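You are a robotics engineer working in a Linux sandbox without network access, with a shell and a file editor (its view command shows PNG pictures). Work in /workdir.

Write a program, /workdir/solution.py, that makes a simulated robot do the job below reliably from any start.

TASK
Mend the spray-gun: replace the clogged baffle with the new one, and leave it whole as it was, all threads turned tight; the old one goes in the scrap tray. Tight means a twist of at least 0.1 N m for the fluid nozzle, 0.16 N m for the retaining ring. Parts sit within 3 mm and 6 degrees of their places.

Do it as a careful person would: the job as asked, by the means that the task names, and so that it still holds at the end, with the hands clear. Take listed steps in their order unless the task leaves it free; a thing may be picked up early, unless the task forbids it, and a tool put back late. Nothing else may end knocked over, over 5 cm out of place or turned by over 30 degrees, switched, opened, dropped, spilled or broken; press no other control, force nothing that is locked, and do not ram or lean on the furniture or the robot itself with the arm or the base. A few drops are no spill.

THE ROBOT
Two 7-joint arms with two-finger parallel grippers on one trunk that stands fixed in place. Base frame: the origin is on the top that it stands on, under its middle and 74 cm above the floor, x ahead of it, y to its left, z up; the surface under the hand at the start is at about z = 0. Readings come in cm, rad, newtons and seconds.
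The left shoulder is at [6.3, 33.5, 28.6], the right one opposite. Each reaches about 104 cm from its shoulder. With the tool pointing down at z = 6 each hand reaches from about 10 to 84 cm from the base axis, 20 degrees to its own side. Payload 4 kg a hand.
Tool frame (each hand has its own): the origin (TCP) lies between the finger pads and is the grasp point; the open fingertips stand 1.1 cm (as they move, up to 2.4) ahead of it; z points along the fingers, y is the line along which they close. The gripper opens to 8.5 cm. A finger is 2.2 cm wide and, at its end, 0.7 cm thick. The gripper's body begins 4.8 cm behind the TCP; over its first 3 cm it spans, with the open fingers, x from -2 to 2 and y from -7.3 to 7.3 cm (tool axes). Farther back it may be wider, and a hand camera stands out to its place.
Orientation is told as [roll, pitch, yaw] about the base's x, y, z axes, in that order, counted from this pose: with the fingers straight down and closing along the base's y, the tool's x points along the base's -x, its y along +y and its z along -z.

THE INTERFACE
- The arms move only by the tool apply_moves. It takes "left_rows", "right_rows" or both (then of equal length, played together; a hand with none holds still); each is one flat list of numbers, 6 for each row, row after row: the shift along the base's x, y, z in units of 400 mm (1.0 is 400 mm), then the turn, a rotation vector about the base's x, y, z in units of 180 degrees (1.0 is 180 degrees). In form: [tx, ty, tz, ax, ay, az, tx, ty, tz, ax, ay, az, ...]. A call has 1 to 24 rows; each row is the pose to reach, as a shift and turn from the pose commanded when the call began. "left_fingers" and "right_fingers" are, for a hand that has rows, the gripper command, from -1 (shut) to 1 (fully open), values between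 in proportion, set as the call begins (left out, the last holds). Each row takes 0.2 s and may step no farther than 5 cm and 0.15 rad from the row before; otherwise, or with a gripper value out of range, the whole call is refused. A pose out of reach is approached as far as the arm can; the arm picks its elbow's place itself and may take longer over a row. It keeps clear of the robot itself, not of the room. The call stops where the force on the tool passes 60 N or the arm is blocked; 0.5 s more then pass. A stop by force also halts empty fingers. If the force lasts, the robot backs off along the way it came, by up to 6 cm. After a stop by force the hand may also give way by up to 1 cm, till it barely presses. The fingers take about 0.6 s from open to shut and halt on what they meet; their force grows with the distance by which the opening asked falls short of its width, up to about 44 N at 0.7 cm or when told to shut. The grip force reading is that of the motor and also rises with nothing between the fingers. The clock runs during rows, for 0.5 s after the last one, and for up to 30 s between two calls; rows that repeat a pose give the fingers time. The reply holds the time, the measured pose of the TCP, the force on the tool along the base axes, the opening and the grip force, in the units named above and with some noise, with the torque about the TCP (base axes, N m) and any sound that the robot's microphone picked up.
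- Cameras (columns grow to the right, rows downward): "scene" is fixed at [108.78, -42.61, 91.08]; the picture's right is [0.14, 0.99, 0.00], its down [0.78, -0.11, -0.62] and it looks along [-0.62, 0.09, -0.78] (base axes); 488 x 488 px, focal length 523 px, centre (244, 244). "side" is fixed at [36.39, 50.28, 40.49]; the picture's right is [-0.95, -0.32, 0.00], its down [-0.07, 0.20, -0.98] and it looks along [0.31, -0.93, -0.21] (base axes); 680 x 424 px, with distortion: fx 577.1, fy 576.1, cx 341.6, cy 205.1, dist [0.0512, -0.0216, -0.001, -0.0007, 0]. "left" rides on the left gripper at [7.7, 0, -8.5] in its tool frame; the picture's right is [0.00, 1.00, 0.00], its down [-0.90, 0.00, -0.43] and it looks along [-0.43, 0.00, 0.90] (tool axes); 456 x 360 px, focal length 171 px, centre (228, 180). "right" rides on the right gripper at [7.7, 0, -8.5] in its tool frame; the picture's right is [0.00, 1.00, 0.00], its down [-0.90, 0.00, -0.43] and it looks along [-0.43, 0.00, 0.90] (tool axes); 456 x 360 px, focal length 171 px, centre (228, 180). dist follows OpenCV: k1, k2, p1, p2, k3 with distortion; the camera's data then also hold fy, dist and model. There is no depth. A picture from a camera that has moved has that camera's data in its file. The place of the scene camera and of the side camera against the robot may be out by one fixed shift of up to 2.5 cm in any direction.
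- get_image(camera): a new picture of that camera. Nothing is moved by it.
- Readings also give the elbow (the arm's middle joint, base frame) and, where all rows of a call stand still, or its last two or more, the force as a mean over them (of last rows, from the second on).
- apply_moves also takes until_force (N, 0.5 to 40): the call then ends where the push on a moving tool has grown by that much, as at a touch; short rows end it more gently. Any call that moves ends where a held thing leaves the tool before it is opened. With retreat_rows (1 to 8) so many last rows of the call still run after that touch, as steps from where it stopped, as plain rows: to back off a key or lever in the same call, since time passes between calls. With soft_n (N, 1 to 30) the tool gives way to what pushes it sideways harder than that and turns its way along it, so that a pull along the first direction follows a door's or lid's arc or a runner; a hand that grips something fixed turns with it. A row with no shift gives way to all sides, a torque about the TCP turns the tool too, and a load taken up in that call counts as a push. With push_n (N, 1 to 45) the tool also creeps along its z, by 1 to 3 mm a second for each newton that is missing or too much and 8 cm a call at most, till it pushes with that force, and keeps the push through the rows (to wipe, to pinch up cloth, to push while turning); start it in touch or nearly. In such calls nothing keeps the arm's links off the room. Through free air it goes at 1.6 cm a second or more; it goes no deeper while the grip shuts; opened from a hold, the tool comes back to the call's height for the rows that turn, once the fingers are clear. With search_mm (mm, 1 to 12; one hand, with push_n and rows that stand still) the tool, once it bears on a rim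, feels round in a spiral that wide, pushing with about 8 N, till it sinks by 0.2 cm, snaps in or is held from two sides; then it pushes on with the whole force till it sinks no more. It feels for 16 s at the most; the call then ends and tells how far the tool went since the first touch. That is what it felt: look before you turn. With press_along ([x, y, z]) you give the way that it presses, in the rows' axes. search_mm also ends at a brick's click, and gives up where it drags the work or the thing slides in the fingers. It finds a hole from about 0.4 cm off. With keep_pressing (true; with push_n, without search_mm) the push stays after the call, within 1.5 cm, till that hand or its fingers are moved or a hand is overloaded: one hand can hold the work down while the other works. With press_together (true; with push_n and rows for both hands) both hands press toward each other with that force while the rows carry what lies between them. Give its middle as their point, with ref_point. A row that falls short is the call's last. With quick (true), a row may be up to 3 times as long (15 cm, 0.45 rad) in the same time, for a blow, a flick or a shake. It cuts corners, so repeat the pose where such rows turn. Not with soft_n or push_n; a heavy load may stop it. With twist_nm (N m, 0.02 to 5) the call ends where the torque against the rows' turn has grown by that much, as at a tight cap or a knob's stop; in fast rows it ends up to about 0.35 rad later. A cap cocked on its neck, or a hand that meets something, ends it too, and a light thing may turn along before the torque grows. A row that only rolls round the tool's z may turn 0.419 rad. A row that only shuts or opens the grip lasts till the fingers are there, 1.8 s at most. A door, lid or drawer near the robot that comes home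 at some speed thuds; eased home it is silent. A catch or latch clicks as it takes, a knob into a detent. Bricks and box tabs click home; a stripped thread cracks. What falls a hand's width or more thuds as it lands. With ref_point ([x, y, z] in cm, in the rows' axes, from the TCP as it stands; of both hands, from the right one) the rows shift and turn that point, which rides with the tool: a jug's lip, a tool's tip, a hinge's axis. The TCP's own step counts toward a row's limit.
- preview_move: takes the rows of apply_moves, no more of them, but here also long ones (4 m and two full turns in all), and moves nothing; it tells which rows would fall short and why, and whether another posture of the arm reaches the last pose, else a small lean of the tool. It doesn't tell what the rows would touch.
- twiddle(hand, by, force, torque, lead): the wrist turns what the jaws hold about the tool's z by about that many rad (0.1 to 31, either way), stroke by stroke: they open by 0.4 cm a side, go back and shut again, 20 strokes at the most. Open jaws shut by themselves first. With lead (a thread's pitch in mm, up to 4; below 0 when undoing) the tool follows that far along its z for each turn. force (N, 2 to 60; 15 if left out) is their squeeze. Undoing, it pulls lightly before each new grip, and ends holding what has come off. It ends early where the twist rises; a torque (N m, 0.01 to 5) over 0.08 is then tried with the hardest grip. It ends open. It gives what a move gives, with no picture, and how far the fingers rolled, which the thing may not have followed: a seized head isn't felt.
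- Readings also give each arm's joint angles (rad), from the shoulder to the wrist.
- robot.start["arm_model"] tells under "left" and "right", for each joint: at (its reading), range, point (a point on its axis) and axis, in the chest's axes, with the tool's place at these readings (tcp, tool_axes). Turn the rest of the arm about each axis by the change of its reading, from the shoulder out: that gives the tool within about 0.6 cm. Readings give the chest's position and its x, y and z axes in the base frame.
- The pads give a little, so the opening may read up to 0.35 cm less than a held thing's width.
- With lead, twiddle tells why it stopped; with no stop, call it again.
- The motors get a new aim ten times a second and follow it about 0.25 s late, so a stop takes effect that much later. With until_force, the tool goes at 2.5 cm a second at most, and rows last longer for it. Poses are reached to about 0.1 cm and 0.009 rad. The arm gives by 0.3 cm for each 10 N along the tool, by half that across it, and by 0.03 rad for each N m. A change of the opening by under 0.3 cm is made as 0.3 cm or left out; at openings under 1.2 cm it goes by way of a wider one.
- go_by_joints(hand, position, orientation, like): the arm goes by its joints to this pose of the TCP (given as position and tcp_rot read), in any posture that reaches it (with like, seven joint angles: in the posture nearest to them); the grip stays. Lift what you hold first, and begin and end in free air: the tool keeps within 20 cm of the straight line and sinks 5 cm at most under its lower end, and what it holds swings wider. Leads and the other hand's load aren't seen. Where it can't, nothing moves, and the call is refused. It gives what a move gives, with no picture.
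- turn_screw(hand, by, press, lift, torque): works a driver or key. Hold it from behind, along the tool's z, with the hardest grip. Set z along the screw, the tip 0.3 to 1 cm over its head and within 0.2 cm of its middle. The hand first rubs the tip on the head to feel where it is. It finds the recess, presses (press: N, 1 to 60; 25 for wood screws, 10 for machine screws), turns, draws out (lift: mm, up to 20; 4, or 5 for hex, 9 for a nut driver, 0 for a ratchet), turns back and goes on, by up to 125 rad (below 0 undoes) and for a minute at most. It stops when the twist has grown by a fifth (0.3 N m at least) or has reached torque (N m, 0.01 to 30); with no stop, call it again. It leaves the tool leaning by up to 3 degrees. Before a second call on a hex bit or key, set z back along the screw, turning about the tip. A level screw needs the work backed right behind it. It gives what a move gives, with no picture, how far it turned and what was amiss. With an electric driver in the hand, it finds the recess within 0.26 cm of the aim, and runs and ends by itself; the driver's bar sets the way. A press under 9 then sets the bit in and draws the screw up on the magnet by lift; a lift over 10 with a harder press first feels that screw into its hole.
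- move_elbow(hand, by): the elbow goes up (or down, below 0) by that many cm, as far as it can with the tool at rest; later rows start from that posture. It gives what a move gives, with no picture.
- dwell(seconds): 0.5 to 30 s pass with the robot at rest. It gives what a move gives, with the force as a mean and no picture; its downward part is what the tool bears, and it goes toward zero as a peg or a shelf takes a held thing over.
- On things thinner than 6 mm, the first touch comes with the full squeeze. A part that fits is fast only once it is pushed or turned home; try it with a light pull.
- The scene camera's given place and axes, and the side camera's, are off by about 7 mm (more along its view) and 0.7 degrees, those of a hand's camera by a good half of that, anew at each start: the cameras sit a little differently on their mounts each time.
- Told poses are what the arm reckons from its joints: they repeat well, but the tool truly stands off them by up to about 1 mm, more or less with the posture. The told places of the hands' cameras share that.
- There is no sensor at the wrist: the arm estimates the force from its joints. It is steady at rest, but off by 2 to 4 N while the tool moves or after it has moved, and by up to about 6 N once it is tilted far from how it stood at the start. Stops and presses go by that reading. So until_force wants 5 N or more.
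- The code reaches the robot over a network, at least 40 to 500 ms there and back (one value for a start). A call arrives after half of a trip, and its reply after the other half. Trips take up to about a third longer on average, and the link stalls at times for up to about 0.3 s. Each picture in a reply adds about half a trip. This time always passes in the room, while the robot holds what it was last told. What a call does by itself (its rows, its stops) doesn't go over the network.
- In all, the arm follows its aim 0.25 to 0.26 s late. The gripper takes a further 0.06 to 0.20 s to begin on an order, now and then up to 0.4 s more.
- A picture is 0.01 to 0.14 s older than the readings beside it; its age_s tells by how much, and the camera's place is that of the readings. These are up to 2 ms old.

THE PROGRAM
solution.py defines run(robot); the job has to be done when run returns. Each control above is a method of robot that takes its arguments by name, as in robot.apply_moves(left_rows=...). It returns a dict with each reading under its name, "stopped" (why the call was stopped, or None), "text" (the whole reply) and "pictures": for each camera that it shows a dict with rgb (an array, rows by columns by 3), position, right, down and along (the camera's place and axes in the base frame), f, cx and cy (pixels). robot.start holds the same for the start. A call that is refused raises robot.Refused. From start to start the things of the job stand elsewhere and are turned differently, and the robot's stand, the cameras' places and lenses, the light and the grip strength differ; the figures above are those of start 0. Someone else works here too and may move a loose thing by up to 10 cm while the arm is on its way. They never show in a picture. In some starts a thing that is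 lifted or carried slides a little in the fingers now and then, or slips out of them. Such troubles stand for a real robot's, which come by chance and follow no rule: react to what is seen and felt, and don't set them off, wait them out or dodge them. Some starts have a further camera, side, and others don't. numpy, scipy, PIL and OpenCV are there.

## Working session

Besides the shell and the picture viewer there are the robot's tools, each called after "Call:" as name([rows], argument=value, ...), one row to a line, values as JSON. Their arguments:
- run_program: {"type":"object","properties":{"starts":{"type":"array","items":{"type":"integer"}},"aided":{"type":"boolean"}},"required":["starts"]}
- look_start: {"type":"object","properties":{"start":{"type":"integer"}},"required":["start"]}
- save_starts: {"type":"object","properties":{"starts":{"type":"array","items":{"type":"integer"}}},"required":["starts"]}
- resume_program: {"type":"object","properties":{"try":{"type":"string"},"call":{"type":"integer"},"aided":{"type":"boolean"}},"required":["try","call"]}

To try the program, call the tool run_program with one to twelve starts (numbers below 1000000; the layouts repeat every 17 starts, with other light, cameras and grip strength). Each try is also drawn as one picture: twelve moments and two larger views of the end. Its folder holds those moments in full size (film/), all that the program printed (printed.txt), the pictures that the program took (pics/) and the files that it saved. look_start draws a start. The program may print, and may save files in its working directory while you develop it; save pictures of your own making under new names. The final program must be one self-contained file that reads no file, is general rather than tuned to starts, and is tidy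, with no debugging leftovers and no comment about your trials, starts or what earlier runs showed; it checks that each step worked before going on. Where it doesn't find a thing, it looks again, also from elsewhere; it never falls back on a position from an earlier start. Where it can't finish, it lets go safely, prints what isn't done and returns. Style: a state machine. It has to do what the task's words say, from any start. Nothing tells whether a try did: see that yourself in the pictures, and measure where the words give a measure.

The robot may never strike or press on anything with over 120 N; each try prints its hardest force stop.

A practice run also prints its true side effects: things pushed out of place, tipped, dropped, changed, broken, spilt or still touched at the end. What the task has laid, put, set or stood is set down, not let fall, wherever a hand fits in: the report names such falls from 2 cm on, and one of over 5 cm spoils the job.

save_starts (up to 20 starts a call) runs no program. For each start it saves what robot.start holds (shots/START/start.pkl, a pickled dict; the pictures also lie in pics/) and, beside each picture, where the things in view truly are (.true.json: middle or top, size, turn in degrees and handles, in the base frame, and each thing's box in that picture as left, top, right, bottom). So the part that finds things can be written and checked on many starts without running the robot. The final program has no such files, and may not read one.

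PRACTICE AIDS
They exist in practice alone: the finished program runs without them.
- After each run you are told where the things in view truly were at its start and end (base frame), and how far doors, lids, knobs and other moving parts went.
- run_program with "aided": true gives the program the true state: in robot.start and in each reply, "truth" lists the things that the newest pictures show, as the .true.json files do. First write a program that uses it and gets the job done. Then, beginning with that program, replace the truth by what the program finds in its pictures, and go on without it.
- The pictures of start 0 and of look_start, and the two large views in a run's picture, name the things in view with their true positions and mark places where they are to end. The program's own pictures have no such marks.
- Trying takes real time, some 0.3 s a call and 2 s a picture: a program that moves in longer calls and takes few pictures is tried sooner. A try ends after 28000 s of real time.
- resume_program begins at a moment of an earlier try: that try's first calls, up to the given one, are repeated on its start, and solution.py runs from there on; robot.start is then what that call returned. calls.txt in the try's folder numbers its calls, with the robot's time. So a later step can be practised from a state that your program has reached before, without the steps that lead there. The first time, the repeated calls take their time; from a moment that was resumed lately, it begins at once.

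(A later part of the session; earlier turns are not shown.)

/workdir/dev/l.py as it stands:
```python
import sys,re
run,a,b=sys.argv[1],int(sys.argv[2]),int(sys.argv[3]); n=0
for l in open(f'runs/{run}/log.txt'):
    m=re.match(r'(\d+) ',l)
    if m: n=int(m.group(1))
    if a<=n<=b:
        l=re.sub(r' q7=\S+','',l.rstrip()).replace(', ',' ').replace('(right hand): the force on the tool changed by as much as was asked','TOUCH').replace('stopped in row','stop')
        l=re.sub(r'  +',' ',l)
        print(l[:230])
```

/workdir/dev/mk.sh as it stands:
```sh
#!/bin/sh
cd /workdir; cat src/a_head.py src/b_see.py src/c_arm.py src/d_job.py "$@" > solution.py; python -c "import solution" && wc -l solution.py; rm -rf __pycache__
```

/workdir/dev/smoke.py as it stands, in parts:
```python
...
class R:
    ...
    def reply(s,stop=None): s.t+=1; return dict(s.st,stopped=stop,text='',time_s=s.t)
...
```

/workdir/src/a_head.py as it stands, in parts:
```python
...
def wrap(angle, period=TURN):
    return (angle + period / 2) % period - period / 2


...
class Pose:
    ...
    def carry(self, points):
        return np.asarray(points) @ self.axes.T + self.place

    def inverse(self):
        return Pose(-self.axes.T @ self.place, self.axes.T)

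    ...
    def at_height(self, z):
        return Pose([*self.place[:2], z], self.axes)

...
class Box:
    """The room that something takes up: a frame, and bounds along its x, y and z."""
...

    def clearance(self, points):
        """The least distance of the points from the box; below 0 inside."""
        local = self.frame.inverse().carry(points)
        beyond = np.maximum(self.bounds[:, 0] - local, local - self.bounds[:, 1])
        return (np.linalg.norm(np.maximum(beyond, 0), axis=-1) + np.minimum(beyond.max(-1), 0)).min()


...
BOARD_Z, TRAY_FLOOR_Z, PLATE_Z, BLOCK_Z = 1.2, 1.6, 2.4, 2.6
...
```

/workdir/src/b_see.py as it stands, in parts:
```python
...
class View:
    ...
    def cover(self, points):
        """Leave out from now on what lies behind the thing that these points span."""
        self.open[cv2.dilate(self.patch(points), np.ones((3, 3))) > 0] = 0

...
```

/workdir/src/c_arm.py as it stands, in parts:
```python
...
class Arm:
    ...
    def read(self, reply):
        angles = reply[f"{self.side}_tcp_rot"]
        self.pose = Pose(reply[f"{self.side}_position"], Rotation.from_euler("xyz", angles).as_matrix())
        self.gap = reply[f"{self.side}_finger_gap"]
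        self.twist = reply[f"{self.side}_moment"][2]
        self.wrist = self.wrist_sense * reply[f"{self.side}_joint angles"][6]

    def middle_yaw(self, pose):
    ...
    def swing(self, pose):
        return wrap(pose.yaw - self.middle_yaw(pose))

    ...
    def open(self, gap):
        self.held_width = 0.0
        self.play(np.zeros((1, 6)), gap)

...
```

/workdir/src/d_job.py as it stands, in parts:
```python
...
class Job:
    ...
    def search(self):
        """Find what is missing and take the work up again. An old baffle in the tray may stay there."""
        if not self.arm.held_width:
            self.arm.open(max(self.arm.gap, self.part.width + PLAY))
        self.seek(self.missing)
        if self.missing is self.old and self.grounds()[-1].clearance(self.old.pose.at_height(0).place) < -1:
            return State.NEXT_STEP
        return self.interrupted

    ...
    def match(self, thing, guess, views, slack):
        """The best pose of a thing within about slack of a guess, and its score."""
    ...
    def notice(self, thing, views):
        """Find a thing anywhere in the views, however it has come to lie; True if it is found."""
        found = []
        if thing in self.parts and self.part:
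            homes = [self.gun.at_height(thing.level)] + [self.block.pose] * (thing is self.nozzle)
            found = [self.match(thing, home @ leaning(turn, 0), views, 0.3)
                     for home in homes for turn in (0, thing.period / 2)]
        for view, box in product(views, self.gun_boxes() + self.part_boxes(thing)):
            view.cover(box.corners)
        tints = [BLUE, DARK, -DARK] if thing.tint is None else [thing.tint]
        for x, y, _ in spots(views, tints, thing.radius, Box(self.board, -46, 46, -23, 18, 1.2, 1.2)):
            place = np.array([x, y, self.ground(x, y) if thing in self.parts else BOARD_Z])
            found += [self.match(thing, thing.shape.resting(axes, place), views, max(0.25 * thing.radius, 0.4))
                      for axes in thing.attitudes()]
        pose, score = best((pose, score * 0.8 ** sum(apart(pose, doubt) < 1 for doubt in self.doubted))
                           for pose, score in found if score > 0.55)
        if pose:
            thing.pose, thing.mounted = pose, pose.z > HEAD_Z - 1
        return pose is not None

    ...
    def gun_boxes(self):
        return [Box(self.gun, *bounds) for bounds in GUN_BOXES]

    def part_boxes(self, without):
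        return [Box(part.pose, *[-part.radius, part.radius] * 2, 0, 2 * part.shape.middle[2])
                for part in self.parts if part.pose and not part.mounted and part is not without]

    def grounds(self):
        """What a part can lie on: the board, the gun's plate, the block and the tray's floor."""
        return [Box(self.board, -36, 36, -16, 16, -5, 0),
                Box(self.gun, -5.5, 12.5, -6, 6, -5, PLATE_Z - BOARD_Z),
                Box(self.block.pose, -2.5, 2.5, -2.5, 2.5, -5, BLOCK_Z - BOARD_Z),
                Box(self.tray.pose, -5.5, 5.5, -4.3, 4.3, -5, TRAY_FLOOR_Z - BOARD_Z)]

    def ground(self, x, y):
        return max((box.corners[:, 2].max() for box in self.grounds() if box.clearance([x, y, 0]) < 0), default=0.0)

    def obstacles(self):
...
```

```bash
cd /workdir && grep -nE "NOTICE|CANDS|CAL" runs/015_start9/log.txt | cut -c1-220; python dev/l.py 015_start9 158 215 | cut -c1-190
```

```text
24:   CAL (array([ 54.08, -37.13,  16.4 ]), np.float64(0.1807614981582561)) [ 0.25 -0.14 -0.32] [ 0.14 -0.02  0.01] [-7.69  0.01  8.39] [-0.03  0.08  0.  ]
25:   NOTICE nozzle's block True (array([ 39.44, -27.53,   1.85]), array([0., 0., 1.]))  5s
26:      CANDS 1.63@[ 39.4 -27.5   1.8]/0 1.38@[ 42.9 -31.1   1.8]/0 0.63@[ 40.8 -28.9   1.8]/0 0.32@[ 42.3 -29.1   1.8]/0
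27:   NOTICE scrap tray True (array([ 67.94, -57.24,   2.45]), array([0., 0., 1.])) true [67.9, -57.3, 2.5] yaw 135.0 tilt 0 4s
28:      CANDS 1.60@[ 67.9 -57.2   2.4]/0 0.83@[ 66.3 -57.2   2.4]/0 0.34@[ 81.  -29.1   2.4]/0 0.32@[ 83.4 -28.4   2.4]/0
29:   NOTICE new baffle True (array([ 59.41, -50.43,   1.7 ]), array([0., 0., 1.])) true [59.5, -50.4, 1.7] yaw 98.0 tilt 0 8s
30:      CANDS 1.74@[ 59.4 -50.4   1.7]/0 0.78@[ 67.  -62.8   2.8]/92 0.78@[ 66.9 -62.8   2.8]/89 0.67@[ 59.3 -50.2   2.7]/102
671:   NOTICE air cap True (array([ 67.93, -41.52,   2.81]), array([0., 0., 1.])) true [68.0, -41.5, 2.9] yaw 123.0 tilt 0 13s
672:      CANDS 1.34@[ 67.9 -41.5   2.8]/0 0.58@[ 88.4 -46.2   2.6]/93 0.57@[ 67.9 -41.7   2.6]/95 0.45@[ 67.7 -41.4   2.6]/93
158 [lift] t=318.2 d=[0. 0. 2.] -0 p=[39.61 -27.6 7.72] e=[ 0. 0.1 178.9] F=[1.0 -0.8 0.4] Mz=-0.04 gap=1.67
 H fluid nozzle [-0.09 -0. -2.42] tilt 0 yaw -149 30.0 at [39.7 -27.6] [3.2 7.4]
== MOUNT fluid nozzle
159 [mount/travel/move] t=320.0 d=[ 0. 0. 15.79] 0 p=[39.56 -27.6 23.43] e=[ 0. 0.1 178.9] F=[1.7 -4.0 -0.1] Mz=0.13 gap=1.67
 H fluid nozzle [-0.04 -0. -2.33] tilt 0 yaw -149 30.0 at [39.6 -27.6] [19.0 23.2]
160 [mount/travel/move] t=322.1 d=[ 12.72 -11.27 -1.58] 46 p=[52.34 -38.91 21.82] e=[ -0.2 -0.1 -135.1] F=[0.4 -2.0 -1.0] Mz=0.05 gap=1.67
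 H fluid nozzle [-0.05 0.04 -2.42] tilt 0 yaw -149 76.0 at [52.4 -38.9] [17.3 21.5]
161 pic 33 right
 HOLD mid [-0.03 -0.01 -2.35] lean -0 yaw 89.9 score 1.79
 SIGHT new baffle True score 1.49 [ 54.08 -37.13 14.7 ] yaw 59.9 tilt 0 tint [ 0.37 1.12 -0.89 0.24 0.47] true [54.1 -37.2 14.7] yaw 157.0 tilt 0
162 [mount/insert/move] t=323.5 d=[ 1.73 1.75 -1.64] 0 p=[54.02 -37.09 20.19] e=[ 0. -0.3 -135.2] F=[0.7 -2.4 -2.1] Mz=0.11 gap=1.67
 H fluid nozzle [-0.13 -0.01 -2.39] tilt 0 yaw -149 76.0 at [54.1 -37.0] [15.7 19.9]
163 [mount/insert/touch] t=326.2 d=[ 0.01 -0.01 -2.79] 0 p=[54.08 -37.19 18.19] e=[ 0. -0.1 -135.2] F=[1.2 -1.7 2.0] Mz=0.13 gap=1.67 stop 10 TOUCH; the
 H fluid nozzle [-0.08 -0.05 -2.39] tilt 0 yaw -149 76.0 at [54.1 -37.1] [13.7 17.9]
164 [mount/let_go/open] t=327.3 d=[0. 0. 0.] 0 p=[54.11 -37.08 18.18] e=[ 0. -0.1 -135.2] F=[0.9 -1.4 0.8] Mz=0.13 gap=3.24
165 pic 34 right
 SIGHT fluid nozzle True score 1.86 [ 54.06 -37.18 15.79] yaw -42.3 tilt 0 tint [0.08 0.04 0.16 0.09 0.28] true [54.1 -37.1 15.8] yaw 76.0 tilt 0
== NEXT_STEP fluid nozzle
== GRIP fluid nozzle
166 [grip/travel/move] t=328.8 d=[-0.02 0.01 4.51] 3 p=[54.07 -37.17 22.68] e=[ 0.2 0.3 -132.3] F=[-1.1 -3.6 0.8] Mz=0.04 gap=3.24
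167 pic 35 right
 SIGHT fluid nozzle True score 1.76 [ 54.07 -37.15 15.79] yaw -45.8 tilt 0 tint [ 0.16 0.13 0.07 -0.16 0.28] true [54.1 -37.1 15.8] yaw 76.0 tilt 0
168 [grip] t=331.7 d=[ 0.01 0.03 -4.49] -4 p=[54.08 -37.03 18.21] e=[ 0. 0. -135.7] F=[1.5 -4.2 2.5] Mz=0.22 gap=3.24
169 pic 36 right
 SIGHT fluid nozzle True score 1.77 [ 54.04 -37.21 15.79] yaw -44.0 tilt 0 tint [0.07 0.01 0.17 0.09 0.24] true [54.1 -37.1 15.8] yaw 76.0 tilt 0
170 [grip] t=333.0 d=[-0.03 -0.1 -0. ] 2 p=[54.05 -37.21 18.17] e=[ 0.1 0. -134. ] F=[1.8 -3.9 2.1] Mz=0.08 gap=3.24
171 [grip/close] t=334.2 d=[0. 0. 0.] 0 p=[54.06 -37.21 18.2] e=[ 0. 0. -134.] F=[2.1 -4.2 2.3] Mz=0.13 gap=1.65
== TIGHTEN fluid nozzle
172 [tighten/touch] t=335.1 d=[ 0. 0. -0.2] -0 p=[54.06 -37.21 18.2] e=[ 0.1 0. -134. ] F=[0.8 -4.3 6.0] Mz=0.13 gap=1.65
 H fluid nozzle [-0.11 -0.05 -2.4 ] tilt 0 yaw -150 76.0 at [54.1 -37.1] [13.7 17.9]
173 [tighten/wind/roll] t=337.9 d=[ 0. 0. -0.05] -166 p=[54.17 -37.05 18.16] e=[-0.2 -0.4 59.9] F=[0.9 1.3 3.8] Mz=-0.02 gap=1.65
 H fluid nozzle [-0.1 0.05 -2.46] tilt 0 yaw -150 -90.0 at [54.1 -37.1] [13.6 17.9]
174 [tighten/wind/open] t=339.0 d=[0. 0. 0.] 0 p=[54.05 -37.25 17.96] e=[ 0.2 0.2 59.9] F=[0.3 -1.2 0.6] Mz=0.01 gap=3.24
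175 [tighten/wind/roll] t=341.1 d=[0. 0. 0.] 120 p=[54.1 -37.2 17.95] e=[ 0. 0.2 -179.6] F=[0.0 -1.8 -0.6] Mz=0.1 gap=3.24
176 [tighten/wind/close] t=342.4 d=[0. 0. 0.] 0 p=[54.1 -37.15 17.93] e=[ -0.2 0.1 -179.9] F=[-0.5 -0.9 -0.8] Mz=0.12 gap=1.67
177 [tighten/wind/roll] t=345.1 d=[ 0. 0. -0.04] -147 p=[54.16 -37.13 17.9] e=[-0.1 -0.2 33.2] F=[2.8 -0.1 2.3] Mz=0.07 gap=1.65
 H fluid nozzle [-0.04 0.06 -2.2 ] tilt 0 yaw 90 123.0 at [54.1 -37.1] [13.6 17.8]
178 [tighten/wind/roll] t=346.6 d=[ 0. 0. -0.01] -47 p=[54.16 -37.16 17.89] e=[ 0.1 -0.1 -13.9] F=[4.4 -0.6 -0.4] Mz=0.04 gap=1.65
 H fluid nozzle [-0.08 0.04 -2.19] tilt 0 yaw 90 76.0 at [54.1 -37.1] [13.6 17.8]
179 [tighten/comes_off] t=350.6 d=[0. 0. 0.31] 120 p=[54.11 -37.12 17.93] e=[ -0.2 0. 106.2] F=[3.0 0.1 -2.5] Mz=0.03 gap=1.65
 H fluid nozzle [ 0.02 0.01 -2.23] tilt 0 yaw 90 -164.0 at [54.1 -37.1] [13.6 17.8]
180 [tighten/comes_off] t=354.7 d=[0. 0. 0.31] 120 p=[54.09 -37.17 17.97] e=[ 0. -0.1 -134.3] F=[4.5 0.1 -7.2] Mz=0.08 gap=1.67
 H fluid nozzle [-0.06 -0.04 -2.17] tilt 0 yaw 89 -45.0 at [54.1 -37.1] [13.7 17.9]
181 [tighten/comes_off] t=359.6 d=[0. 0. 0.31] 120 p=[54.1 -37.12 18.85] e=[ -0.1 0.2 -14. ] F=[0.6 -1.5 2.0] Mz=0.09 gap=1.65
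 H fluid nozzle [ 0. 0.02 -2.25] tilt 0 yaw 90 76.0 at [54.1 -37.1] [14.5 18.7]
 MOVED clamped spray gun [51.2 -34.2 7.7] 135.0 -> [51.1 -34.4 7.7] 134.0 tilt 0
== LIFT fluid nozzle
182 [lift] t=361.8 d=[0. 0. 1.32] -0 p=[54.06 -37.2 20.11] e=[ -0.1 0.2 -14. ] F=[1.1 -1.6 0.3] Mz=0.04 gap=1.65
 H fluid nozzle [-0.05 -0.01 -2.21] tilt 0 yaw 90 76.0 at [54.0 -37.2] [15.8 20.0]
== MOUNT fluid nozzle
183 [mount/travel/move] t=362.9 d=[0. 0. 3.33] 0 p=[54.02 -37.17 23.51] e=[ -0.1 0.2 -14. ] F=[-0.9 -2.9 -0.4] Mz=0.03 gap=1.65
 H fluid nozzle [-0.01 -0.03 -2.21] tilt 0 yaw 90 76.0 at [54.0 -37.2] [19.2 23.4]
184 [mount/travel/move] t=367.0 d=[-1.73 -1.65 -0. ] -121 p=[52.28 -38.82 23.45] e=[ 0. -0.1 -134.7] F=[1.5 -3.8 1.0] Mz=0.12 gap=1.65
 H fluid nozzle [-0.03 0. -2.25] tilt 0 yaw 90 -45.0 at [52.3 -38.8] [19.1 23.3]
185 [mount/travel/move] t=367.8 d=[ 0.01 -0. -1.59] -0 p=[52.31 -38.81 21.92] e=[ 0.1 -0.1 -135.1] F=[1.4 -3.9 1.0] Mz=0.03 gap=1.65
 H fluid nozzle [-0. -0.02 -2.22] tilt 0 yaw 90 -45.0 at [52.3 -38.8] [17.6 21.8]
186 pic 37 right
 HOLD mid [ 0.11 -0. -2.3 ] lean -0 yaw 90.0 score 1.77
 SIGHT new baffle True score 1.64 [ 54.03 -37.11 14.7 ] yaw 59.9 tilt 0 tint [ 0.37 1.11 -0.89 0.24 0.5 ] true [54.0 -37.1 14.7] yaw 156.0 tilt 0
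187 [mount/insert/move] t=369.4 d=[ 1.79 1.82 -1.72] 0 p=[54.12 -36.96 20.14] e=[ 0. -0.2 -135.1] F=[-0.2 -2.4 0.1] Mz=0.1 gap=1.65
 H fluid nozzle [-0.03 -0.06 -2.24] tilt 0 yaw 90 -45.0 at [54.1 -36.9] [15.8 20.0]
188 [mount/insert/touch] t=372.1 d=[-0. -0.02 -2.79] 0 p=[54.17 -36.98 18.52] e=[ 0. -0.1 -135.1] F=[0.9 -1.7 2.0] Mz=0.14 gap=1.65 stop 10 TOUCH; the
 H fluid nozzle [ 0.06 -0.04 -2.22] tilt 0 yaw 90 -45.0 at [54.1 -37.0] [14.2 18.4]
189 [mount/insert/move] t=372.9 d=[-0.16 -0.13 0.5 ] 0 p=[53.98 -37.16 19.02] e=[ 0.1 0. -134.6] F=[1.6 -1.3 0.8] Mz=0.08 gap=1.65
 H fluid nozzle [-0.06 -0.03 -2.22] tilt 0 yaw 90 -45.0 at [54.0 -37.1] [14.7 18.9]
190 [mount/insert/touch] t=375.1 d=[ 0.01 0.02 -1.64] -0 p=[54.03 -37.32 18.03] e=[ 0.2 0.1 -134.8] F=[1.1 -4.6 1.1] Mz=0.15 gap=1.65 stop 7 TOUCH; the
 MOVED new baffle [54.0 -37.1 14.7] 157.0 -> [54.0 -37.3 14.7] 156.0 tilt 0
 H fluid nozzle [ 0.01 -0.04 -2.23] tilt 0 yaw 90 -45.0 at [54.0 -37.3] [13.7 17.9]
191 [mount/let_go/open] t=376.1 d=[0. 0. 0.] 0 p=[53.94 -37.18 17.99] e=[ 0.2 0.1 -134.8] F=[1.7 -2.5 0.6] Mz=0.07 gap=3.24
192 pic 38 right
 SIGHT fluid nozzle True score 1.81 [ 53.92 -37.37 15.79] yaw -45.0 tilt 0 tint [ 0.09 -0.01 0.14 0.1 0.17] true [54.0 -37.3 15.8] yaw -45.0 tilt 0
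== GRIP fluid nozzle
193 [grip/travel/move] t=377.6 d=[-0.11 -0.05 4.67] -0 p=[53.91 -37.22 22.79] e=[ 0.1 0. -134.8] F=[0.4 -2.8 1.9] Mz=0.12 gap=3.24
194 pic 39 right
 SIGHT fluid nozzle True score 1.79 [ 53.97 -37.31 15.79] yaw -45.7 tilt 0 tint [ 0.15 0.16 0.07 -0.13 0.42] true [54.0 -37.3 15.8] yaw -45.0 tilt 0
195 [grip] t=380.7 d=[ 0.05 0.02 -4.53] -1 p=[53.89 -37.21 18.11] e=[ -0.1 -0.1 -135.8] F=[0.5 -2.4 -0.3] Mz=0.06 gap=3.24
196 pic 40 right
 SIGHT fluid nozzle True score 1.94 [ 53.92 -37.36 15.79] yaw -45.1 tilt 0 tint [ 0.06 -0.05 0.19 0.09 0.19] true [54.0 -37.3 15.8] yaw -45.0 tilt 0
197 [grip] t=382.0 d=[-0.02 -0.09 0.03] 1 p=[53.89 -37.29 18.12] e=[ -0.1 -0.1 -135.3] F=[0.3 -1.9 -0.3] Mz=0.08 gap=3.24
198 [grip/close] t=383.3 d=[0. 0. 0.] 0 p=[53.96 -37.36 18.17] e=[ 0.1 0. -135.3] F=[2.1 -4.1 -0.1] Mz=0.1 gap=1.67
== TIGHTEN fluid nozzle
199 [tighten/touch] t=384.1 d=[ 0. 0. -0.2] -0 p=[53.96 -37.36 18.17] e=[ 0.1 0. -135.3] F=[1.4 -4.3 3.0] Mz=0.1 gap=1.67
 H fluid nozzle [-0.07 -0.02 -2.37] tilt 0 yaw 90 -45.0 at [54.0 -37.3] [13.7 17.9]
200 [tighten/wind/roll] t=387.9 d=[ 0. 0. -0.06] -209 p=[54.09 -37.28 18.1] e=[-0.3 -0.3 15.9] F=[4.9 -4.0 3.0] Mz=0.18 gap=1.65
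 H fluid nozzle [-0.1 0.02 -2.4 ] tilt 0 yaw 90 106.0 at [54.0 -37.3] [13.6 17.8]
201 [tighten/wind/open] t=389.4 d=[0. 0. 0.] 0 p=[54.08 -37.28 18.1] e=[-0.2 -0.4 15.6] F=[1.2 -2.2 0.5] Mz=0.1 gap=3.24
202 [tighten/wind/roll] t=391.6 d=[0. 0. 0.] 120 p=[53.91 -37.29 17.92] e=[ -0.3 0.2 135.8] F=[0.4 -2.1 0.1] Mz=0.04 gap=3.24
203 [tighten/wind/close] t=392.9 d=[0. 0. 0.] 0 p=[53.92 -37.24 17.92] e=[ -0.5 0.2 135.7] F=[1.9 -0.8 0.3] Mz=0.09 gap=1.65
204 [tighten/wind/roll] t=395.0 d=[ 0. 0. -0.03] -111 p=[54.11 -37.27 17.92] e=[-0.4 -0.4 24.9] F=[4.2 -0.6 2.1] Mz=0.14 gap=1.65
 H fluid nozzle [-0.13 0.03 -2.22] tilt 0 yaw -30 -5.0 at [54.0 -37.3] [13.6 17.8]
205 [tighten/wind/roll] t=396.3 d=[ 0. 0. -0.01] -40 p=[54.11 -37.33 17.9] e=[ -0.4 -0.4 -15.4] F=[2.8 -3.9 0.3] Mz=0.05 gap=1.65
 H fluid nozzle [-0.13 0.02 -2.2 ] tilt 0 yaw -30 -45.0 at [54.0 -37.3] [13.6 17.8]
206 [tighten/comes_off] t=400.4 d=[0. 0. 0.32] 120 p=[53.96 -37.21 17.94] e=[ -0.4 0.1 104.3] F=[6.7 -0.7 -3.4] Mz=0.05 gap=1.65
 H fluid nozzle [-0.09 -0. -2.24] tilt 0 yaw -30 74.0 at [54.0 -37.3] [13.6 17.8]
207 [tighten/comes_off] t=404.1 d=[0. 0. 0.32] 120 p=[53.88 -37.35 17.96] e=[ -0.1 0.1 -162.5] F=[-1.4 -1.1 0.2] Mz=0.01 gap=1.65 stop 15 TOUCH; the
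 H fluid nozzle [-0.13 -0.01 -2.16] tilt 0 yaw -31 167.0 at [54.0 -37.3] [13.7 17.9]
208 [tighten/comes_off] t=408.9 d=[ 0.05 0. -0.06] 147 p=[54.09 -37.35 18.02] e=[ 0. -0.3 -15.6] F=[4.4 -3.4 1.1] Mz=0.03 gap=1.65
 H fluid nozzle [-0.11 0.02 -2.22] tilt 0 yaw -30 -46.0 at [54.0 -37.3] [13.7 17.9]
209 [tighten/wind/roll] t=414.6 d=[ 0. 0. -0.09] -321 p=[54.06 -37.27 17.94] e=[-0.1 -0.3 23. ] F=[4.0 -2.3 1.8] Mz=0.13 gap=1.65
 H fluid nozzle [-0.08 0. -2.24] tilt 0 yaw -30 -7.0 at [54.0 -37.3] [13.6 17.8]
210 [tighten/wind/open] t=415.7 d=[0. 0. 0.] 0 p=[53.95 -37.38 17.81] e=[ 0.2 0.1 23.4] F=[1.2 -3.2 -0.7] Mz=0.17 gap=3.24
211 [tighten/wind/roll] t=420.1 d=[0. 0. 0.] 240 p=[53.92 -37.29 17.84] e=[ 0. -0.2 -96.6] F=[1.1 -3.3 0.7] Mz=0.12 gap=3.24
212 [tighten/wind/close] t=421.6 d=[0. 0. 0.] 0 p=[53.97 -37.29 17.87] e=[ 0.1 -0.2 -96.6] F=[4.1 -3.5 0.8] Mz=0.08 gap=1.65
213 [tighten/wind/roll] t=424.8 d=[ 0. 0. -0.05] -189 p=[53.96 -37.32 17.82] e=[-0.2 -0.2 73.9] F=[4.0 -2.8 0.7] Mz=0.12 gap=1.65
 H fluid nozzle [ 0.02 -0.03 -2.12] tilt 0 yaw 90 164.0 at [54.0 -37.3] [13.6 17.8]
214 [tighten/wind/open] t=426.8 d=[0. 0. 0.] 0 p=[53.98 -37.32 17.83] e=[-0.2 -0.2 74.1] F=[1.4 -1.3 0.5] Mz=0.16 gap=3.24
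215 [tighten/wind/roll] t=429.8 d=[0. 0. 0.] 180 p=[53.95 -37.41 17.76] e=[ 0.2 0.1 -105.8] F=[-0.6 -2.2 1.7] Mz=0.09 gap=3.24
```

```bash
cd /workdir && cat > dev/q7.py <<'E'
import re,sys,numpy as np
for run in sys.argv[1:]:
    out=[]
    for l in open(f'runs/{run}/log.txt'):
        m=re.match(r'(\d+) \[(.*?)\].* p=\[(.*?)\] e=\[(.*?)\].*q7=(\S+)',l)
        if not m: continue
        p=[float(x) for x in m[3].split(',')]; e=[float(x) for x in m[4].split()]; q=float(m[5])*180/np.pi
        sw=e[2]-180-np.degrees(np.arctan2(p[1]+33.5,p[0]-6.3))
        off=(q-sw+180)%360-180
        if not out or abs(q-out[-1][1])>25: out.append((m[1],round(q),round(off)))
    print(' '.join(f'{a}:{b}/{c}' for a,b,c in out))
E
python dev/q7.py 015_start9
```

```text
4:163/45 5:-136/-1 8:-48/-7 9:30/-15 11:105/-30 13:28/-17 15:-52/-7 17:-132/3 27:98/-51 29:-41/50 31:65/-35 33:-36/44 35:65/-42 37:-36/37 39:66/-48 41:-38/29 43:81/-40 45:47/-14 47:122/-43 52:12/-27 75:-57/-14 76:-136/-4 81:107/-49 83:-34/51 85:69/-30 87:-35/45 89:67/-38 91:-37/38 93:67/-44 95:-38/31 97:81/-38 99:-75/46 101:58/-46 103:-48/28 105:81/-42 106:120/-49 110:-28/-16 118:19/-30 126:54/-12 136:-19/-22 144:19/-32 152:-32/-21 160:18/-33 173:-76/40 175:-3/-8 177:-101/41 178:-140/50 179:-33/37 180:69/19 181:172/2 184:61/9 200:-112/47 202:-40/0 204:-104/46 205:-140/50 206:-33/38 207:47/24 208:171/2 209:-101/51 211:39/-49 213:-68/34 215:36/-43 217:-66/41 219:37/-36 221:-67/48 223:6/0 225:-103/47 228:-76/25 231:-40/1 241:-67/5 250:-94/9 259:-122/14 268:-149/18 270:-113/-6 280:-140/-1 285:-114/-25 295:-140/-20 299:-111/-44 309:-139/-40 314:-98/-48 324:-126/-45 333:-94/-49 342:-120/-47 350:-145/-44 353:-94/-50 362:-120/-47 371:21/-26 376:-112/-22 379:-11/-11 380:75/-16 383:46/2 421:-102/48 423:-31/-1 425:-102/48 426:-139/52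 427:-31/40 428:71/22 429:171/2 432:61/10 445:-108/53 447:-35/6 449:-103/52 450:-135/55 451:-24/46 452:44/36 453:175/6 454:-104/52 456:34/-50 458:-66/34 460:3/-17 462:-83/50 464:-108/52 465:-69/31 468:-35/5 478:-62/10 487:-89/15 496:-115/20 505:-142/25 509:-114/0 519:-140/5 524:-115/-19 534:-141/-14 538:-113/-39 548:-140/-35 553:-107/-52 562:-133/-49 569:-94/-52 578:-120/-51 586:-146/-49 589:-94/-53 598:-120/-52 606:-146/-50 610:0/-49
```

```bash
cd /workdir && python - <<'E'
import re
p='src/c_arm.py'; s=open(p).read()
s=s.replace('''        self.wrist = self.wrist_sense * reply[f"{self.side}_joint angles"][6]
''','''        joint = self.wrist_sense * reply[f"{self.side}_joint angles"][6]
        self.wrist = joint + wrap(self.swing(self.pose) - joint)    # the swing, counted past half a turn
''')
open(p,'w').write(s)
p='src/d_job.py'; s=open(p).read()
s=s.replace('''        for view, box in product(views, self.gun_boxes() + self.part_boxes(thing)):
            view.cover(box.corners)
''','''        others = self.gun_boxes() + self.part_boxes(thing) + [self.plate_box()] * (thing not in self.parts)
        for view, box in product(views, others):
            view.cover(box.corners)
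''')
s=s.replace('''    def part_boxes(self, without):''','''    def plate_box(self):
        return Box(self.gun, -5.5, 12.5, -6, 6, 0, PLATE_Z - BOARD_Z)

    def part_boxes(self, without):''')
s=s.replace('''        return [Box(self.board, -36, 36, -16, 16, -5, 0),
                Box(self.gun, -5.5, 12.5, -6, 6, -5, PLATE_Z - BOARD_Z),
                Box(self.block.pose, -2.5, 2.5, -2.5, 2.5, -5, BLOCK_Z - BOARD_Z),
                Box(self.tray.pose, -5.5, 5.5, -4.3, 4.3, -5, TRAY_FLOOR_Z - BOARD_Z)]
''','''        return [Box(self.board, -36, 36, -16, 16, -BOARD_Z, 0), self.plate_box(),
                Box(self.block.pose, -2.5, 2.5, -2.5, 2.5, 0, BLOCK_Z - BOARD_Z),
                Box(self.tray.pose, -5.5, 5.5, -4.3, 4.3, 0, TRAY_FLOOR_Z - BOARD_Z)]
''')
s=s.replace('''        return max((box.corners[:, 2].max() for box in self.grounds() if box.clearance([x, y, 0]) < 0), default=0.0)
''','''        return max((box.corners[:, 2].max() for box in self.grounds() if box.spans(x, y)), default=0.0)
''')
s=s.replace('''self.grounds()[-1].clearance(self.old.pose.at_height(0).place) < -1:''','''self.grounds()[-1].spans(*self.old.pose.place[:2], margin=1):''')
open(p,'w').write(s)
p='src/a_head.py'; s=open(p).read()
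s=s.replace('''    def clearance(self, points):
        """The least distance of the points from the box; below 0 inside."""
        local = self.frame.inverse().carry(points)
        beyond = np.maximum(self.bounds[:, 0] - local, local - self.bounds[:, 1])
        return (np.linalg.norm(np.maximum(beyond, 0), axis=-1) + np.minimum(beyond.max(-1), 0)).min()
''','''    def beyond(self, points):
        local = self.frame.inverse().carry(points)
        return np.maximum(self.bounds[:, 0] - local, local - self.bounds[:, 1])

    def spans(self, x, y, margin=0.0):
        return self.beyond([x, y, 0])[:2].max() < -margin

    def clearance(self, points):
        """The least distance of the points from the box; below 0 inside."""
        beyond = self.beyond(points)
        return (np.linalg.norm(np.maximum(beyond, 0), axis=-1) + np.minimum(beyond.max(-1), 0)).min()
''')
open(p,'w').write(s)
E
dev/mk.sh dev/wrap.py && timeout 550 python dev/smoke.py | tail -20
```

```text
1341 solution.py
Done: the new baffle is in, both threads are tight and the old baffle is in the tray.
fin0 sur4 | uns26 par41 par45 par49 par53 par57 | par72 par76 par80 par84 par88 | uns103 res126 | scr142 | mou160 | mou176 | tig188 | mou240 | mou255 | ali264 | tig271 | ins311 real 48
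```

```bash
cd /workdir && sed -i 's/Box(self.board, -36, 36, -16, 16, -BOARD_Z, 0)/Box(self.board, -36, 36, -16, 16, -10, 0)/' src/d_job.py && dev/mk.sh dev/wrap.py
```

```text
1341 solution.py
```

Call:
run_program(starts=[0,1,2,3,4,5,6,7,8,10,11,12], aided=true)

```text
start 0: the program ran to its end; ended at 568 s after 320 calls; force stops 0; side effects: none; picture: runs/016_start0/film.png
truly, at the start (base frame, cm): new baffle middle [66.9, -32.8, 1.7], turned -32.0 degrees; air cap middle [54.1, -37.1, 16.8], turned 135.0 degrees; retaining ring middle [54.1, -37.1, 14.7], turned 135.0 degrees; gun scrap top [70.3, -51.6, 1.6], turned 164.0 degrees
truly, at the end (base frame, cm): new baffle middle [66.9, -32.8, 1.7], turned -32.0 degrees; air cap middle [59.5, -24.9, 2.9], turned 135.0 degrees; fluid nozzle middle [72.3, -40.3, 3.3], turned 135.0 degrees; retaining ring middle [43.9, -19.3, 2.5], turned 125.0 degrees; clogged baffle middle [54.2, -37.1, 14.7], turned 135.0 degrees; gun scrap top [70.3, -51.6, 1.6], turned 164.0 degrees; scrap tray middle [70.3, -51.6, 2.5], turned 164.0 degrees; clamped spray gun middle [51.3, -34.2, 7.7], turned 135.0 degrees; spray gun work board middle [55.5, -33.6, 1.3], turned 135.0 degrees; leaflet middle [41.7, -63.9, 13.3], turned 135.0 degrees
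Not done: the step REST keeps failing. Left to do or to check: rest the fluid nozzle, scrap the clogged baffle, mount the new baffle, mount the fluid nozzle, tighten the fluid nozzle, mount the air cap, mount the retaining ring, align the air cap, tighten the retaining ring.
fin0 sur4 | uns26 par41 | par56 | uns72 res95 res118 res139 res160 res181 res202 res223 res244 res265 res286 par307 real 1210
{'new baffl': ([66.9, -32.8, 1.7], -32.0, 0), 'fluid noz': ([72.3, -40.3, 3.3], 135.0, 0), 'clogged b': ([54.2, -37.1, 14.7], 135.0, 0)}

start 1: the program ran to its end; ended at 636 s after 318 calls; force stops 0; side effects: none; picture: runs/016_start1/film.png
truly, at the start (base frame, cm): new baffle middle [71.4, -38.4, 1.7], turned 161.0 degrees; air cap middle [54.1, -37.1, 16.8], turned 135.0 degrees; retaining ring middle [54.1, -37.1, 14.7], turned 135.0 degrees; gun scrap top [63.8, -50.5, 1.6], turned 133.0 degrees; leaflet middle [33.8, -51.0, 13.3], turned 134.0 degrees; clamped spray gun middle [51.2, -34.2, 7.7], turned 135.0 degrees; scrap tray middle [63.8, -50.5, 2.5], turned 133.0 degrees; spray gun work board middle [55.5, -33.6, 1.3], turned 135.0 degrees
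truly, at the end (base frame, cm): new baffle middle [54.0, -37.2, 14.7], turned 163.0 degrees; air cap middle [54.0, -37.2, 16.8], turned 133.0 degrees; retaining ring middle [54.0, -37.2, 14.7], turned 120.0 degrees; clogged baffle middle [63.6, -50.8, 2.1], turned 135.0 degrees; gun scrap top [63.8, -50.5, 1.6], turned 133.0 degrees; clamped spray gun middle [51.1, -34.3, 7.7], turned 135.0 degrees; spray gun work board middle [55.5, -33.6, 1.3], turned 135.0 degrees; leaflet middle [33.8, -51.0, 13.3], turned 134.0 degrees; scrap tray middle [63.8, -50.5, 2.5], turned 133.0 degrees
Done: the new baffle is in, both threads are tight and the old baffle is in the tray.
fin0 sur4 | uns26 par41 | par56 | uns71 res94 | scr110 | mou129 | mou145 | tig158 | sea208 mou224 | mou240 sea241 mou257 | ali265 | tig272 | ins311 real 1338
{'new baffl': ([54.0, -37.2, 14.7], 163.0, 0), 'fluid noz': ([54.0, -37.2, 15.4], 110.0, 0), 'clogged b': ([63.6, -50.8, 2.1], 135.0, 0)}

start 2: the program ran to its end; ended at 490 s after 318 calls; force stops 0; side effects: none; picture: runs/016_start2/film.png
truly, at the start (base frame, cm): new baffle middle [66.1, -33.9, 1.7], turned 16.0 degrees; air cap middle [54.1, -37.1, 16.8], turned 135.0 degrees; retaining ring middle [54.1, -37.1, 14.7], turned 135.0 degrees; gun scrap top [67.9, -57.2, 1.6], turned 135.0 degrees; leaflet middle [39.3, -61.3, 13.3], turned 140.0 degrees; clamped spray gun middle [51.2, -34.2, 7.7], turned 135.0 degrees
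truly, at the end (base frame, cm): new baffle middle [66.1, -33.9, 1.7], turned 16.0 degrees; air cap middle [65.5, -43.6, 2.9], turned 127.0 degrees; fluid nozzle middle [41.6, -16.6, 3.3], turned 135.0 degrees; retaining ring middle [51.9, -17.3, 2.5], turned 124.0 degrees; clogged baffle middle [54.2, -37.1, 14.7], turned 135.0 degrees; gun scrap top [67.9, -57.3, 1.6], turned 135.0 degrees; clamped spray gun middle [51.3, -34.2, 7.7], turned 135.0 degrees; spray gun work board middle [55.5, -33.6, 1.3], turned 135.0 degrees
Not done: the step REST keeps failing. Left to do or to check: rest the fluid nozzle, scrap the clogged baffle, mount the new baffle, mount the fluid nozzle, tighten the fluid nozzle, mount the air cap, mount the retaining ring, align the air cap, tighten the retaining ring.
fin0 sur4 | uns26 par41 | par56 | uns70 res93 res116 res137 res158 res179 res200 res221 res242 res263 res284 par305 real 1090
{'new baffl': ([66.1, -33.9, 1.7], 16.0, 0), 'fluid noz': ([41.6, -16.6, 3.3], 135.0, 0), 'clogged b': ([54.2, -37.1, 14.7], 135.0, 0)}

start 3: the program ran to its end; ended at 548 s after 290 calls; force stops 0; side effects: none; picture: runs/016_start3/film.png
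truly, at the start (base frame, cm): new baffle middle [72.6, -37.0, 1.7], turned -102.0 degrees; air cap middle [54.1, -37.1, 16.8], turned 135.0 degrees; retaining ring middle [54.1, -37.1, 14.7], turned 135.0 degrees; gun scrap top [72.4, -53.1, 1.6], turned 67.0 degrees; leaflet middle [32.8, -53.9, 13.3], turned 136.0 degrees
truly, at the end (base frame, cm): new baffle middle [53.9, -37.2, 14.7], turned -76.0 degrees; air cap middle [54.0, -37.3, 16.8], turned 134.0 degrees; retaining ring middle [54.0, -37.2, 14.7], turned 123.0 degrees; clogged baffle middle [72.3, -53.3, 2.1], turned 75.0 degrees; gun scrap top [72.3, -53.1, 1.6], turned 67.0 degrees; clamped spray gun middle [51.1, -34.3, 7.7], turned 135.0 degrees; spray gun work board middle [55.5, -33.6, 1.3], turned 135.0 degrees; leaflet middle [32.8, -53.9, 13.3], turned 136.0 degrees; scrap tray middle [72.3, -53.1, 2.5], turned 67.0 degrees
Done: the new baffle is in, both threads are tight and the old baffle is in the tray.
fin0 sur4 | uns27 par42 | par57 | uns72 res95 | scr111 | mou129 | mou145 | tig158 | mou215 | mou230 | ali238 | tig245 | ins283 real 1249
{'new baffl': ([53.9, -37.2, 14.7], -76.0, 0), 'fluid noz': ([54.0, -37.2, 15.4], 98.0, 0), 'clogged b': ([72.3, -53.3, 2.1], 75.0, 0)}

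start 4: the program ran to its end; ended at 513 s after 283 calls; force stops 0; side effects: none; picture: runs/016_start4/film.png
truly, at the start (base frame, cm): new baffle middle [64.4, -45.4, 1.7], turned -156.0 degrees; air cap middle [54.1, -37.1, 16.8], turned 135.0 degrees; retaining ring middle [54.1, -37.1, 14.7], turned 135.0 degrees; gun scrap top [74.1, -51.0, 1.6], turned -143.0 degrees; leaflet middle [36.7, -55.7, 13.3], turned 132.0 degrees; clamped spray gun middle [51.2, -34.2, 7.7], turned 135.0 degrees
truly, at the end (base frame, cm): new baffle middle [54.2, -37.0, 14.7], turned -127.0 degrees; air cap middle [54.3, -37.0, 16.8], turned 132.0 degrees; retaining ring middle [54.2, -37.1, 14.7], turned 123.0 degrees; clogged baffle middle [74.3, -51.0, 2.1], turned -150.0 degrees; gun scrap top [74.2, -51.0, 1.6], turned -143.0 degrees; clamped spray gun middle [51.3, -34.1, 7.7], turned 135.0 degrees; spray gun work board middle [55.6, -33.5, 1.3], turned 135.0 degrees; leaflet middle [36.7, -55.7, 13.3], turned 132.0 degrees; scrap tray middle [74.2, -51.0, 2.5], turned -143.0 degrees
Done: the new baffle is in, both threads are tight and the old baffle is in the tray.
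fin0 sur4 | uns26 par41 | par56 | uns72 res95 | scr111 | mou129 | mou145 | tig159 | mou211 | mou226 | ali234 | tig241 | ins276 real 1179
{'new baffl': ([54.2, -37.0, 14.7], -127.0, 0), 'fluid noz': ([54.2, -37.1, 15.4], 116.0, 0), 'clogged b': ([74.3, -51.0, 2.1], -150.0, 0)}

start 5: the program ran to its end; ended at 519 s after 278 calls; force stops 0; side effects: none; picture: runs/016_start5/film.png
truly, at the start (base frame, cm): new baffle middle [76.7, -46.5, 1.7], turned -14.0 degrees; air cap middle [57.6, -40.6, 16.8], turned 135.0 degrees; retaining ring middle [57.6, -40.6, 14.7], turned 135.0 degrees; gun scrap top [67.2, -52.4, 1.6], turned 58.0 degrees; leaflet middle [41.0, -66.8, 13.3], turned 144.0 degrees; clamped spray gun middle [54.7, -37.7, 7.7], turned 135.0 degrees
truly, at the end (base frame, cm): new baffle middle [57.7, -40.6, 14.7], turned -16.0 degrees; air cap middle [57.8, -40.6, 16.8], turned 134.0 degrees; retaining ring middle [57.7, -40.6, 14.7], turned 125.0 degrees; clogged baffle middle [67.3, -52.5, 2.1], turned 60.0 degrees; gun scrap top [67.2, -52.4, 1.6], turned 58.0 degrees; clamped spray gun middle [54.8, -37.7, 7.7], turned 135.0 degrees; spray gun work board middle [59.1, -37.1, 1.3], turned 135.0 degrees; scrap tray middle [67.2, -52.4, 2.5], turned 58.0 degrees; leaflet middle [41.0, -66.8, 13.3], turned 144.0 degrees
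Done: the new baffle is in, both threads are tight and the old baffle is in the tray.
fin0 sur4 | uns26 par41 | par56 | uns71 res94 | scr110 | mou128 | mou144 | tig157 | mou206 | mou221 | ali229 | tig236 | ins271 real 1160
{'new baffl': ([57.7, -40.6, 14.7], -16.0, 0), 'fluid noz': ([57.7, -40.6, 15.4], 125.0, 0), 'clogged b': ([67.3, -52.5, 2.1], 60.0, 0)}

start 6: the program ran to its end; ended at 675 s after 421 calls; force stops 0; side effects: none; picture: runs/016_start6/film.png
truly, at the start (base frame, cm): new baffle middle [64.9, -44.5, 1.7], turned 109.0 degrees; air cap middle [54.1, -37.1, 16.8], turned 135.0 degrees; retaining ring middle [54.1, -37.1, 14.7], turned 135.0 degrees; gun scrap top [75.0, -51.1, 1.6], turned -57.0 degrees; leaflet middle [34.6, -54.1, 13.3], turned 130.0 degrees; clamped spray gun middle [51.2, -34.2, 7.7], turned 135.0 degrees; spray gun work board middle [55.5, -33.6, 1.3], turned 135.0 degrees
truly, at the end (base frame, cm): new baffle middle [54.1, -37.1, 14.7], turned 166.0 degrees; air cap middle [54.1, -37.1, 16.8], turned 135.0 degrees; retaining ring middle [54.1, -37.1, 14.7], turned 124.0 degrees; clogged baffle middle [75.3, -51.0, 2.1], turned 108.0 degrees; gun scrap top [75.0, -51.1, 1.6], turned -57.0 degrees; clamped spray gun middle [51.2, -34.2, 7.7], turned 135.0 degrees; spray gun work board middle [55.5, -33.6, 1.3], turned 135.0 degrees; leaflet middle [34.6, -54.1, 13.3], turned 130.0 degrees; scrap tray middle [75.0, -51.1, 2.5], turned -57.0 degrees
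Done: the new baffle is in, both threads are tight and the old baffle is in the tray.
fin0 sur4 | uns26 par41 | par56 | uns72 res95 res118 res139 res160 res181 res202 res223 sea225 res234 | scr249 | mou267 | mou283 | tig296 | mou350 | mou365 | ali373 | tig380 | ins414 real 1499
{'new baffl': ([54.1, -37.1, 14.7], 166.0, 0), 'fluid noz': ([54.1, -37.1, 15.4], 112.0, 0), 'clogged b': ([75.3, -51.0, 2.1], 108.0, 0)}

start 7: the program ran to its end; ended at 641 s after 306 calls; force stops 0; side effects: none; picture: runs/016_start7/film.png
truly, at the start (base frame, cm): new baffle middle [72.8, -37.6, 1.7], turned 1.0 degrees; air cap middle [54.1, -37.1, 16.8], turned 135.0 degrees; retaining ring middle [54.1, -37.1, 14.7], turned 135.0 degrees; gun scrap top [66.1, -48.9, 1.6], turned -142.0 degrees; leaflet middle [41.0, -63.2, 13.3], turned 140.0 degrees; clamped spray gun middle [51.2, -34.2, 7.7], turned 135.0 degrees
truly, at the end (base frame, cm): new baffle middle [54.0, -37.1, 14.7], turned 4.0 degrees; air cap middle [54.0, -37.1, 16.8], turned 134.0 degrees; retaining ring middle [54.0, -37.1, 14.7], turned 125.0 degrees; clogged baffle middle [66.0, -49.1, 2.1], turned 45.0 degrees; gun scrap top [66.0, -48.9, 1.6], turned -142.0 degrees; clamped spray gun middle [51.1, -34.2, 7.7], turned 135.0 degrees; spray gun work board middle [55.5, -33.6, 1.3], turned 135.0 degrees; scrap tray middle [66.0, -48.9, 2.5], turned -142.0 degrees; leaflet middle [41.0, -63.2, 13.3], turned 140.0 degrees
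Done: the new baffle is in, both threads are tight and the old baffle is in the tray.
fin0 sur4 | uns26 par41 | par57 | uns73 res96 | scr112 | mou130 | mou146 | tig162 | mou215 sea216 mou231 | mou246 | ali254 | tig261 | ins299 real 1395
{'new baffl': ([54.0, -37.1, 14.7], 4.0, 0), 'fluid noz': ([54.0, -37.1, 15.4], 111.0, 0), 'clogged b': ([66.0, -49.1, 2.1], 45.0, 0)}

start 8: the program ran to its end; ended at 522 s after 291 calls; force stops 0; side effects: none; picture: runs/016_start8/film.png
truly, at the start (base frame, cm): new baffle middle [61.5, -31.4, 1.7], turned 113.0 degrees; air cap middle [54.1, -37.1, 16.8], turned 135.0 degrees; retaining ring middle [54.1, -37.1, 14.7], turned 135.0 degrees; gun scrap top [74.4, -50.3, 1.6], turned -115.0 degrees; leaflet middle [38.5, -65.9, 13.3], turned 143.0 degrees
truly, at the end (base frame, cm): new baffle middle [54.1, -37.2, 14.7], turned 114.0 degrees; air cap middle [54.1, -37.2, 16.8], turned 134.0 degrees; retaining ring middle [54.1, -37.2, 14.7], turned 109.0 degrees; clogged baffle middle [74.4, -50.8, 2.1], turned 66.0 degrees; gun scrap top [74.4, -50.4, 1.6], turned -115.0 degrees; clamped spray gun middle [51.2, -34.3, 7.7], turned 135.0 degrees; spray gun work board middle [55.5, -33.6, 1.3], turned 135.0 degrees; scrap tray middle [74.4, -50.4, 2.5], turned -115.0 degrees; leaflet middle [38.5, -65.9, 13.3], turned 143.0 degrees
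Done: the new baffle is in, both threads are tight and the old baffle is in the tray.
fin0 sur4 | uns27 par42 | par57 | uns73 res96 | scr112 | mou130 | mou146 | tig159 | mou216 | mou231 | ali239 | tig246 | ins284 real 1225
{'new baffl': ([54.1, -37.2, 14.7], 114.0, 0), 'fluid noz': ([54.1, -37.2, 15.4], 96.0, 0), 'clogged b': ([74.4, -50.8, 2.1], 66.0, 0)}

start 10: the program ran to its end; ended at 469 s after 319 calls; force stops 0; side effects: none; picture: runs/016_start10/film.png
truly, at the start (base frame, cm): new baffle middle [58.8, -39.2, 1.7], turned 67.0 degrees; air cap middle [50.6, -33.6, 16.8], turned 135.0 degrees; retaining ring middle [50.6, -33.6, 14.7], turned 135.0 degrees; gun scrap top [71.6, -45.2, 1.6], turned -104.0 degrees; leaflet middle [38.0, -62.9, 13.3], turned 151.0 degrees; clamped spray gun middle [47.7, -30.7, 7.7], turned 135.0 degrees; spray gun work board middle [52.0, -30.0, 1.3], turned 135.0 degrees
truly, at the end (base frame, cm): new baffle middle [58.8, -39.2, 1.7], turned 67.0 degrees; air cap middle [65.4, -30.7, 2.9], turned 137.0 degrees; fluid nozzle middle [57.8, -48.3, 3.3], turned 135.0 degrees; retaining ring middle [41.3, -15.2, 2.5], turned 138.0 degrees; clogged baffle middle [50.7, -33.6, 14.7], turned 135.0 degrees; gun scrap top [71.7, -45.2, 1.6], turned -104.0 degrees; scrap tray middle [71.7, -45.2, 2.5], turned -104.0 degrees; leaflet middle [38.0, -62.9, 13.3], turned 151.0 degrees; clamped spray gun middle [47.7, -30.7, 7.7], turned 135.0 degrees; spray gun work board middle [52.0, -30.0, 1.3], turned 135.0 degrees
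Not done: the step REST keeps failing. Left to do or to check: rest the fluid nozzle, scrap the clogged baffle, mount the new baffle, mount the fluid nozzle, tighten the fluid nozzle, mount the air cap, mount the retaining ring, align the air cap, tighten the retaining ring.
fin0 sur4 | uns26 par41 | par56 | uns71 res94 res117 res138 res159 res180 res201 res222 res243 res264 res285 par306 real 1058
{'new baffl': ([58.8, -39.2, 1.7], 67.0, 0), 'fluid noz': ([57.8, -48.3, 3.3], 135.0, 0), 'clogged b': ([50.7, -33.6, 14.7], 135.0, 0)}

start 11: the program ran to its end; ended at 616 s after 292 calls; force stops 0; side effects: none; picture: runs/016_start11/film.png
truly, at the start (base frame, cm): new baffle middle [74.0, -42.3, 1.7], turned -40.0 degrees; air cap middle [54.1, -37.1, 16.8], turned 135.0 degrees; retaining ring middle [54.1, -37.1, 14.7], turned 135.0 degrees; gun scrap top [67.9, -57.2, 1.6], turned 135.0 degrees; leaflet middle [35.8, -60.2, 13.3], turned 145.0 degrees; clamped spray gun middle [51.2, -34.2, 7.7], turned 135.0 degrees
truly, at the end (base frame, cm): new baffle middle [54.2, -37.0, 14.7], turned -56.0 degrees; air cap middle [54.2, -37.1, 16.8], turned 133.0 degrees; retaining ring middle [54.2, -37.1, 14.7], turned 123.0 degrees; clogged baffle middle [68.1, -57.3, 2.1], turned 135.0 degrees; gun scrap top [67.9, -57.2, 1.6], turned 135.0 degrees; clamped spray gun middle [51.3, -34.2, 7.7], turned 135.0 degrees; spray gun work board middle [55.5, -33.6, 1.3], turned 135.0 degrees; leaflet middle [35.8, -60.2, 13.3], turned 145.0 degrees; scrap tray middle [67.9, -57.2, 2.5], turned 135.0 degrees
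Done: the new baffle is in, both threads are tight and the old baffle is in the tray.
fin0 sur4 | uns27 par42 | par57 | uns72 res95 sea99 res108 | scr123 | mou141 | mou157 | tig169 | mou221 | mou236 | ali244 | tig251 | ins285 real 1284
{'new baffl': ([54.2, -37.0, 14.7], -56.0, 0), 'fluid noz': ([54.2, -37.1, 15.4], 114.0, 0), 'clogged b': ([68.1, -57.3, 2.1], 135.0, 0)}

start 12: the program ran to its end; ended at 575 s after 292 calls; force stops 0; side effects: none; picture: runs/016_start12/film.png
truly, at the start (base frame, cm): new baffle middle [70.5, -34.3, 1.7], turned 120.0 degrees; air cap middle [54.1, -37.1, 16.8], turned 135.0 degrees; retaining ring middle [54.1, -37.1, 14.7], turned 135.0 degrees; gun scrap top [62.0, -50.3, 1.6], turned 150.0 degrees; leaflet middle [34.7, -60.7, 13.3], turned 127.0 degrees
truly, at the end (base frame, cm): new baffle middle [54.2, -37.1, 14.7], turned 120.0 degrees; air cap middle [54.2, -37.0, 16.8], turned 136.0 degrees; retaining ring middle [54.2, -37.0, 14.7], turned 123.0 degrees; clogged baffle middle [62.1, -50.3, 2.1], turned 149.0 degrees; gun scrap top [62.0, -50.2, 1.6], turned 150.0 degrees; clamped spray gun middle [51.3, -34.1, 7.7], turned 135.0 degrees; spray gun work board middle [55.5, -33.6, 1.3], turned 135.0 degrees; scrap tray middle [62.0, -50.2, 2.5], turned 150.0 degrees; leaflet middle [34.7, -60.7, 13.3], turned 127.0 degrees
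Done: the new baffle is in, both threads are tight and the old baffle is in the tray.
fin0 sur4 | uns26 par41 | par56 | uns72 res95 sea99 res108 | scr123 | mou141 | mou157 | tig170 | mou221 | mou236 | ali244 | tig251 | ins285 real 1242
{'new baffl': ([54.2, -37.1, 14.7], 120.0, 0), 'fluid noz': ([54.2, -37.0, 15.4], 120.0, 0), 'clogged b': ([62.1, -50.3, 2.1], 149.0, 0)}
```

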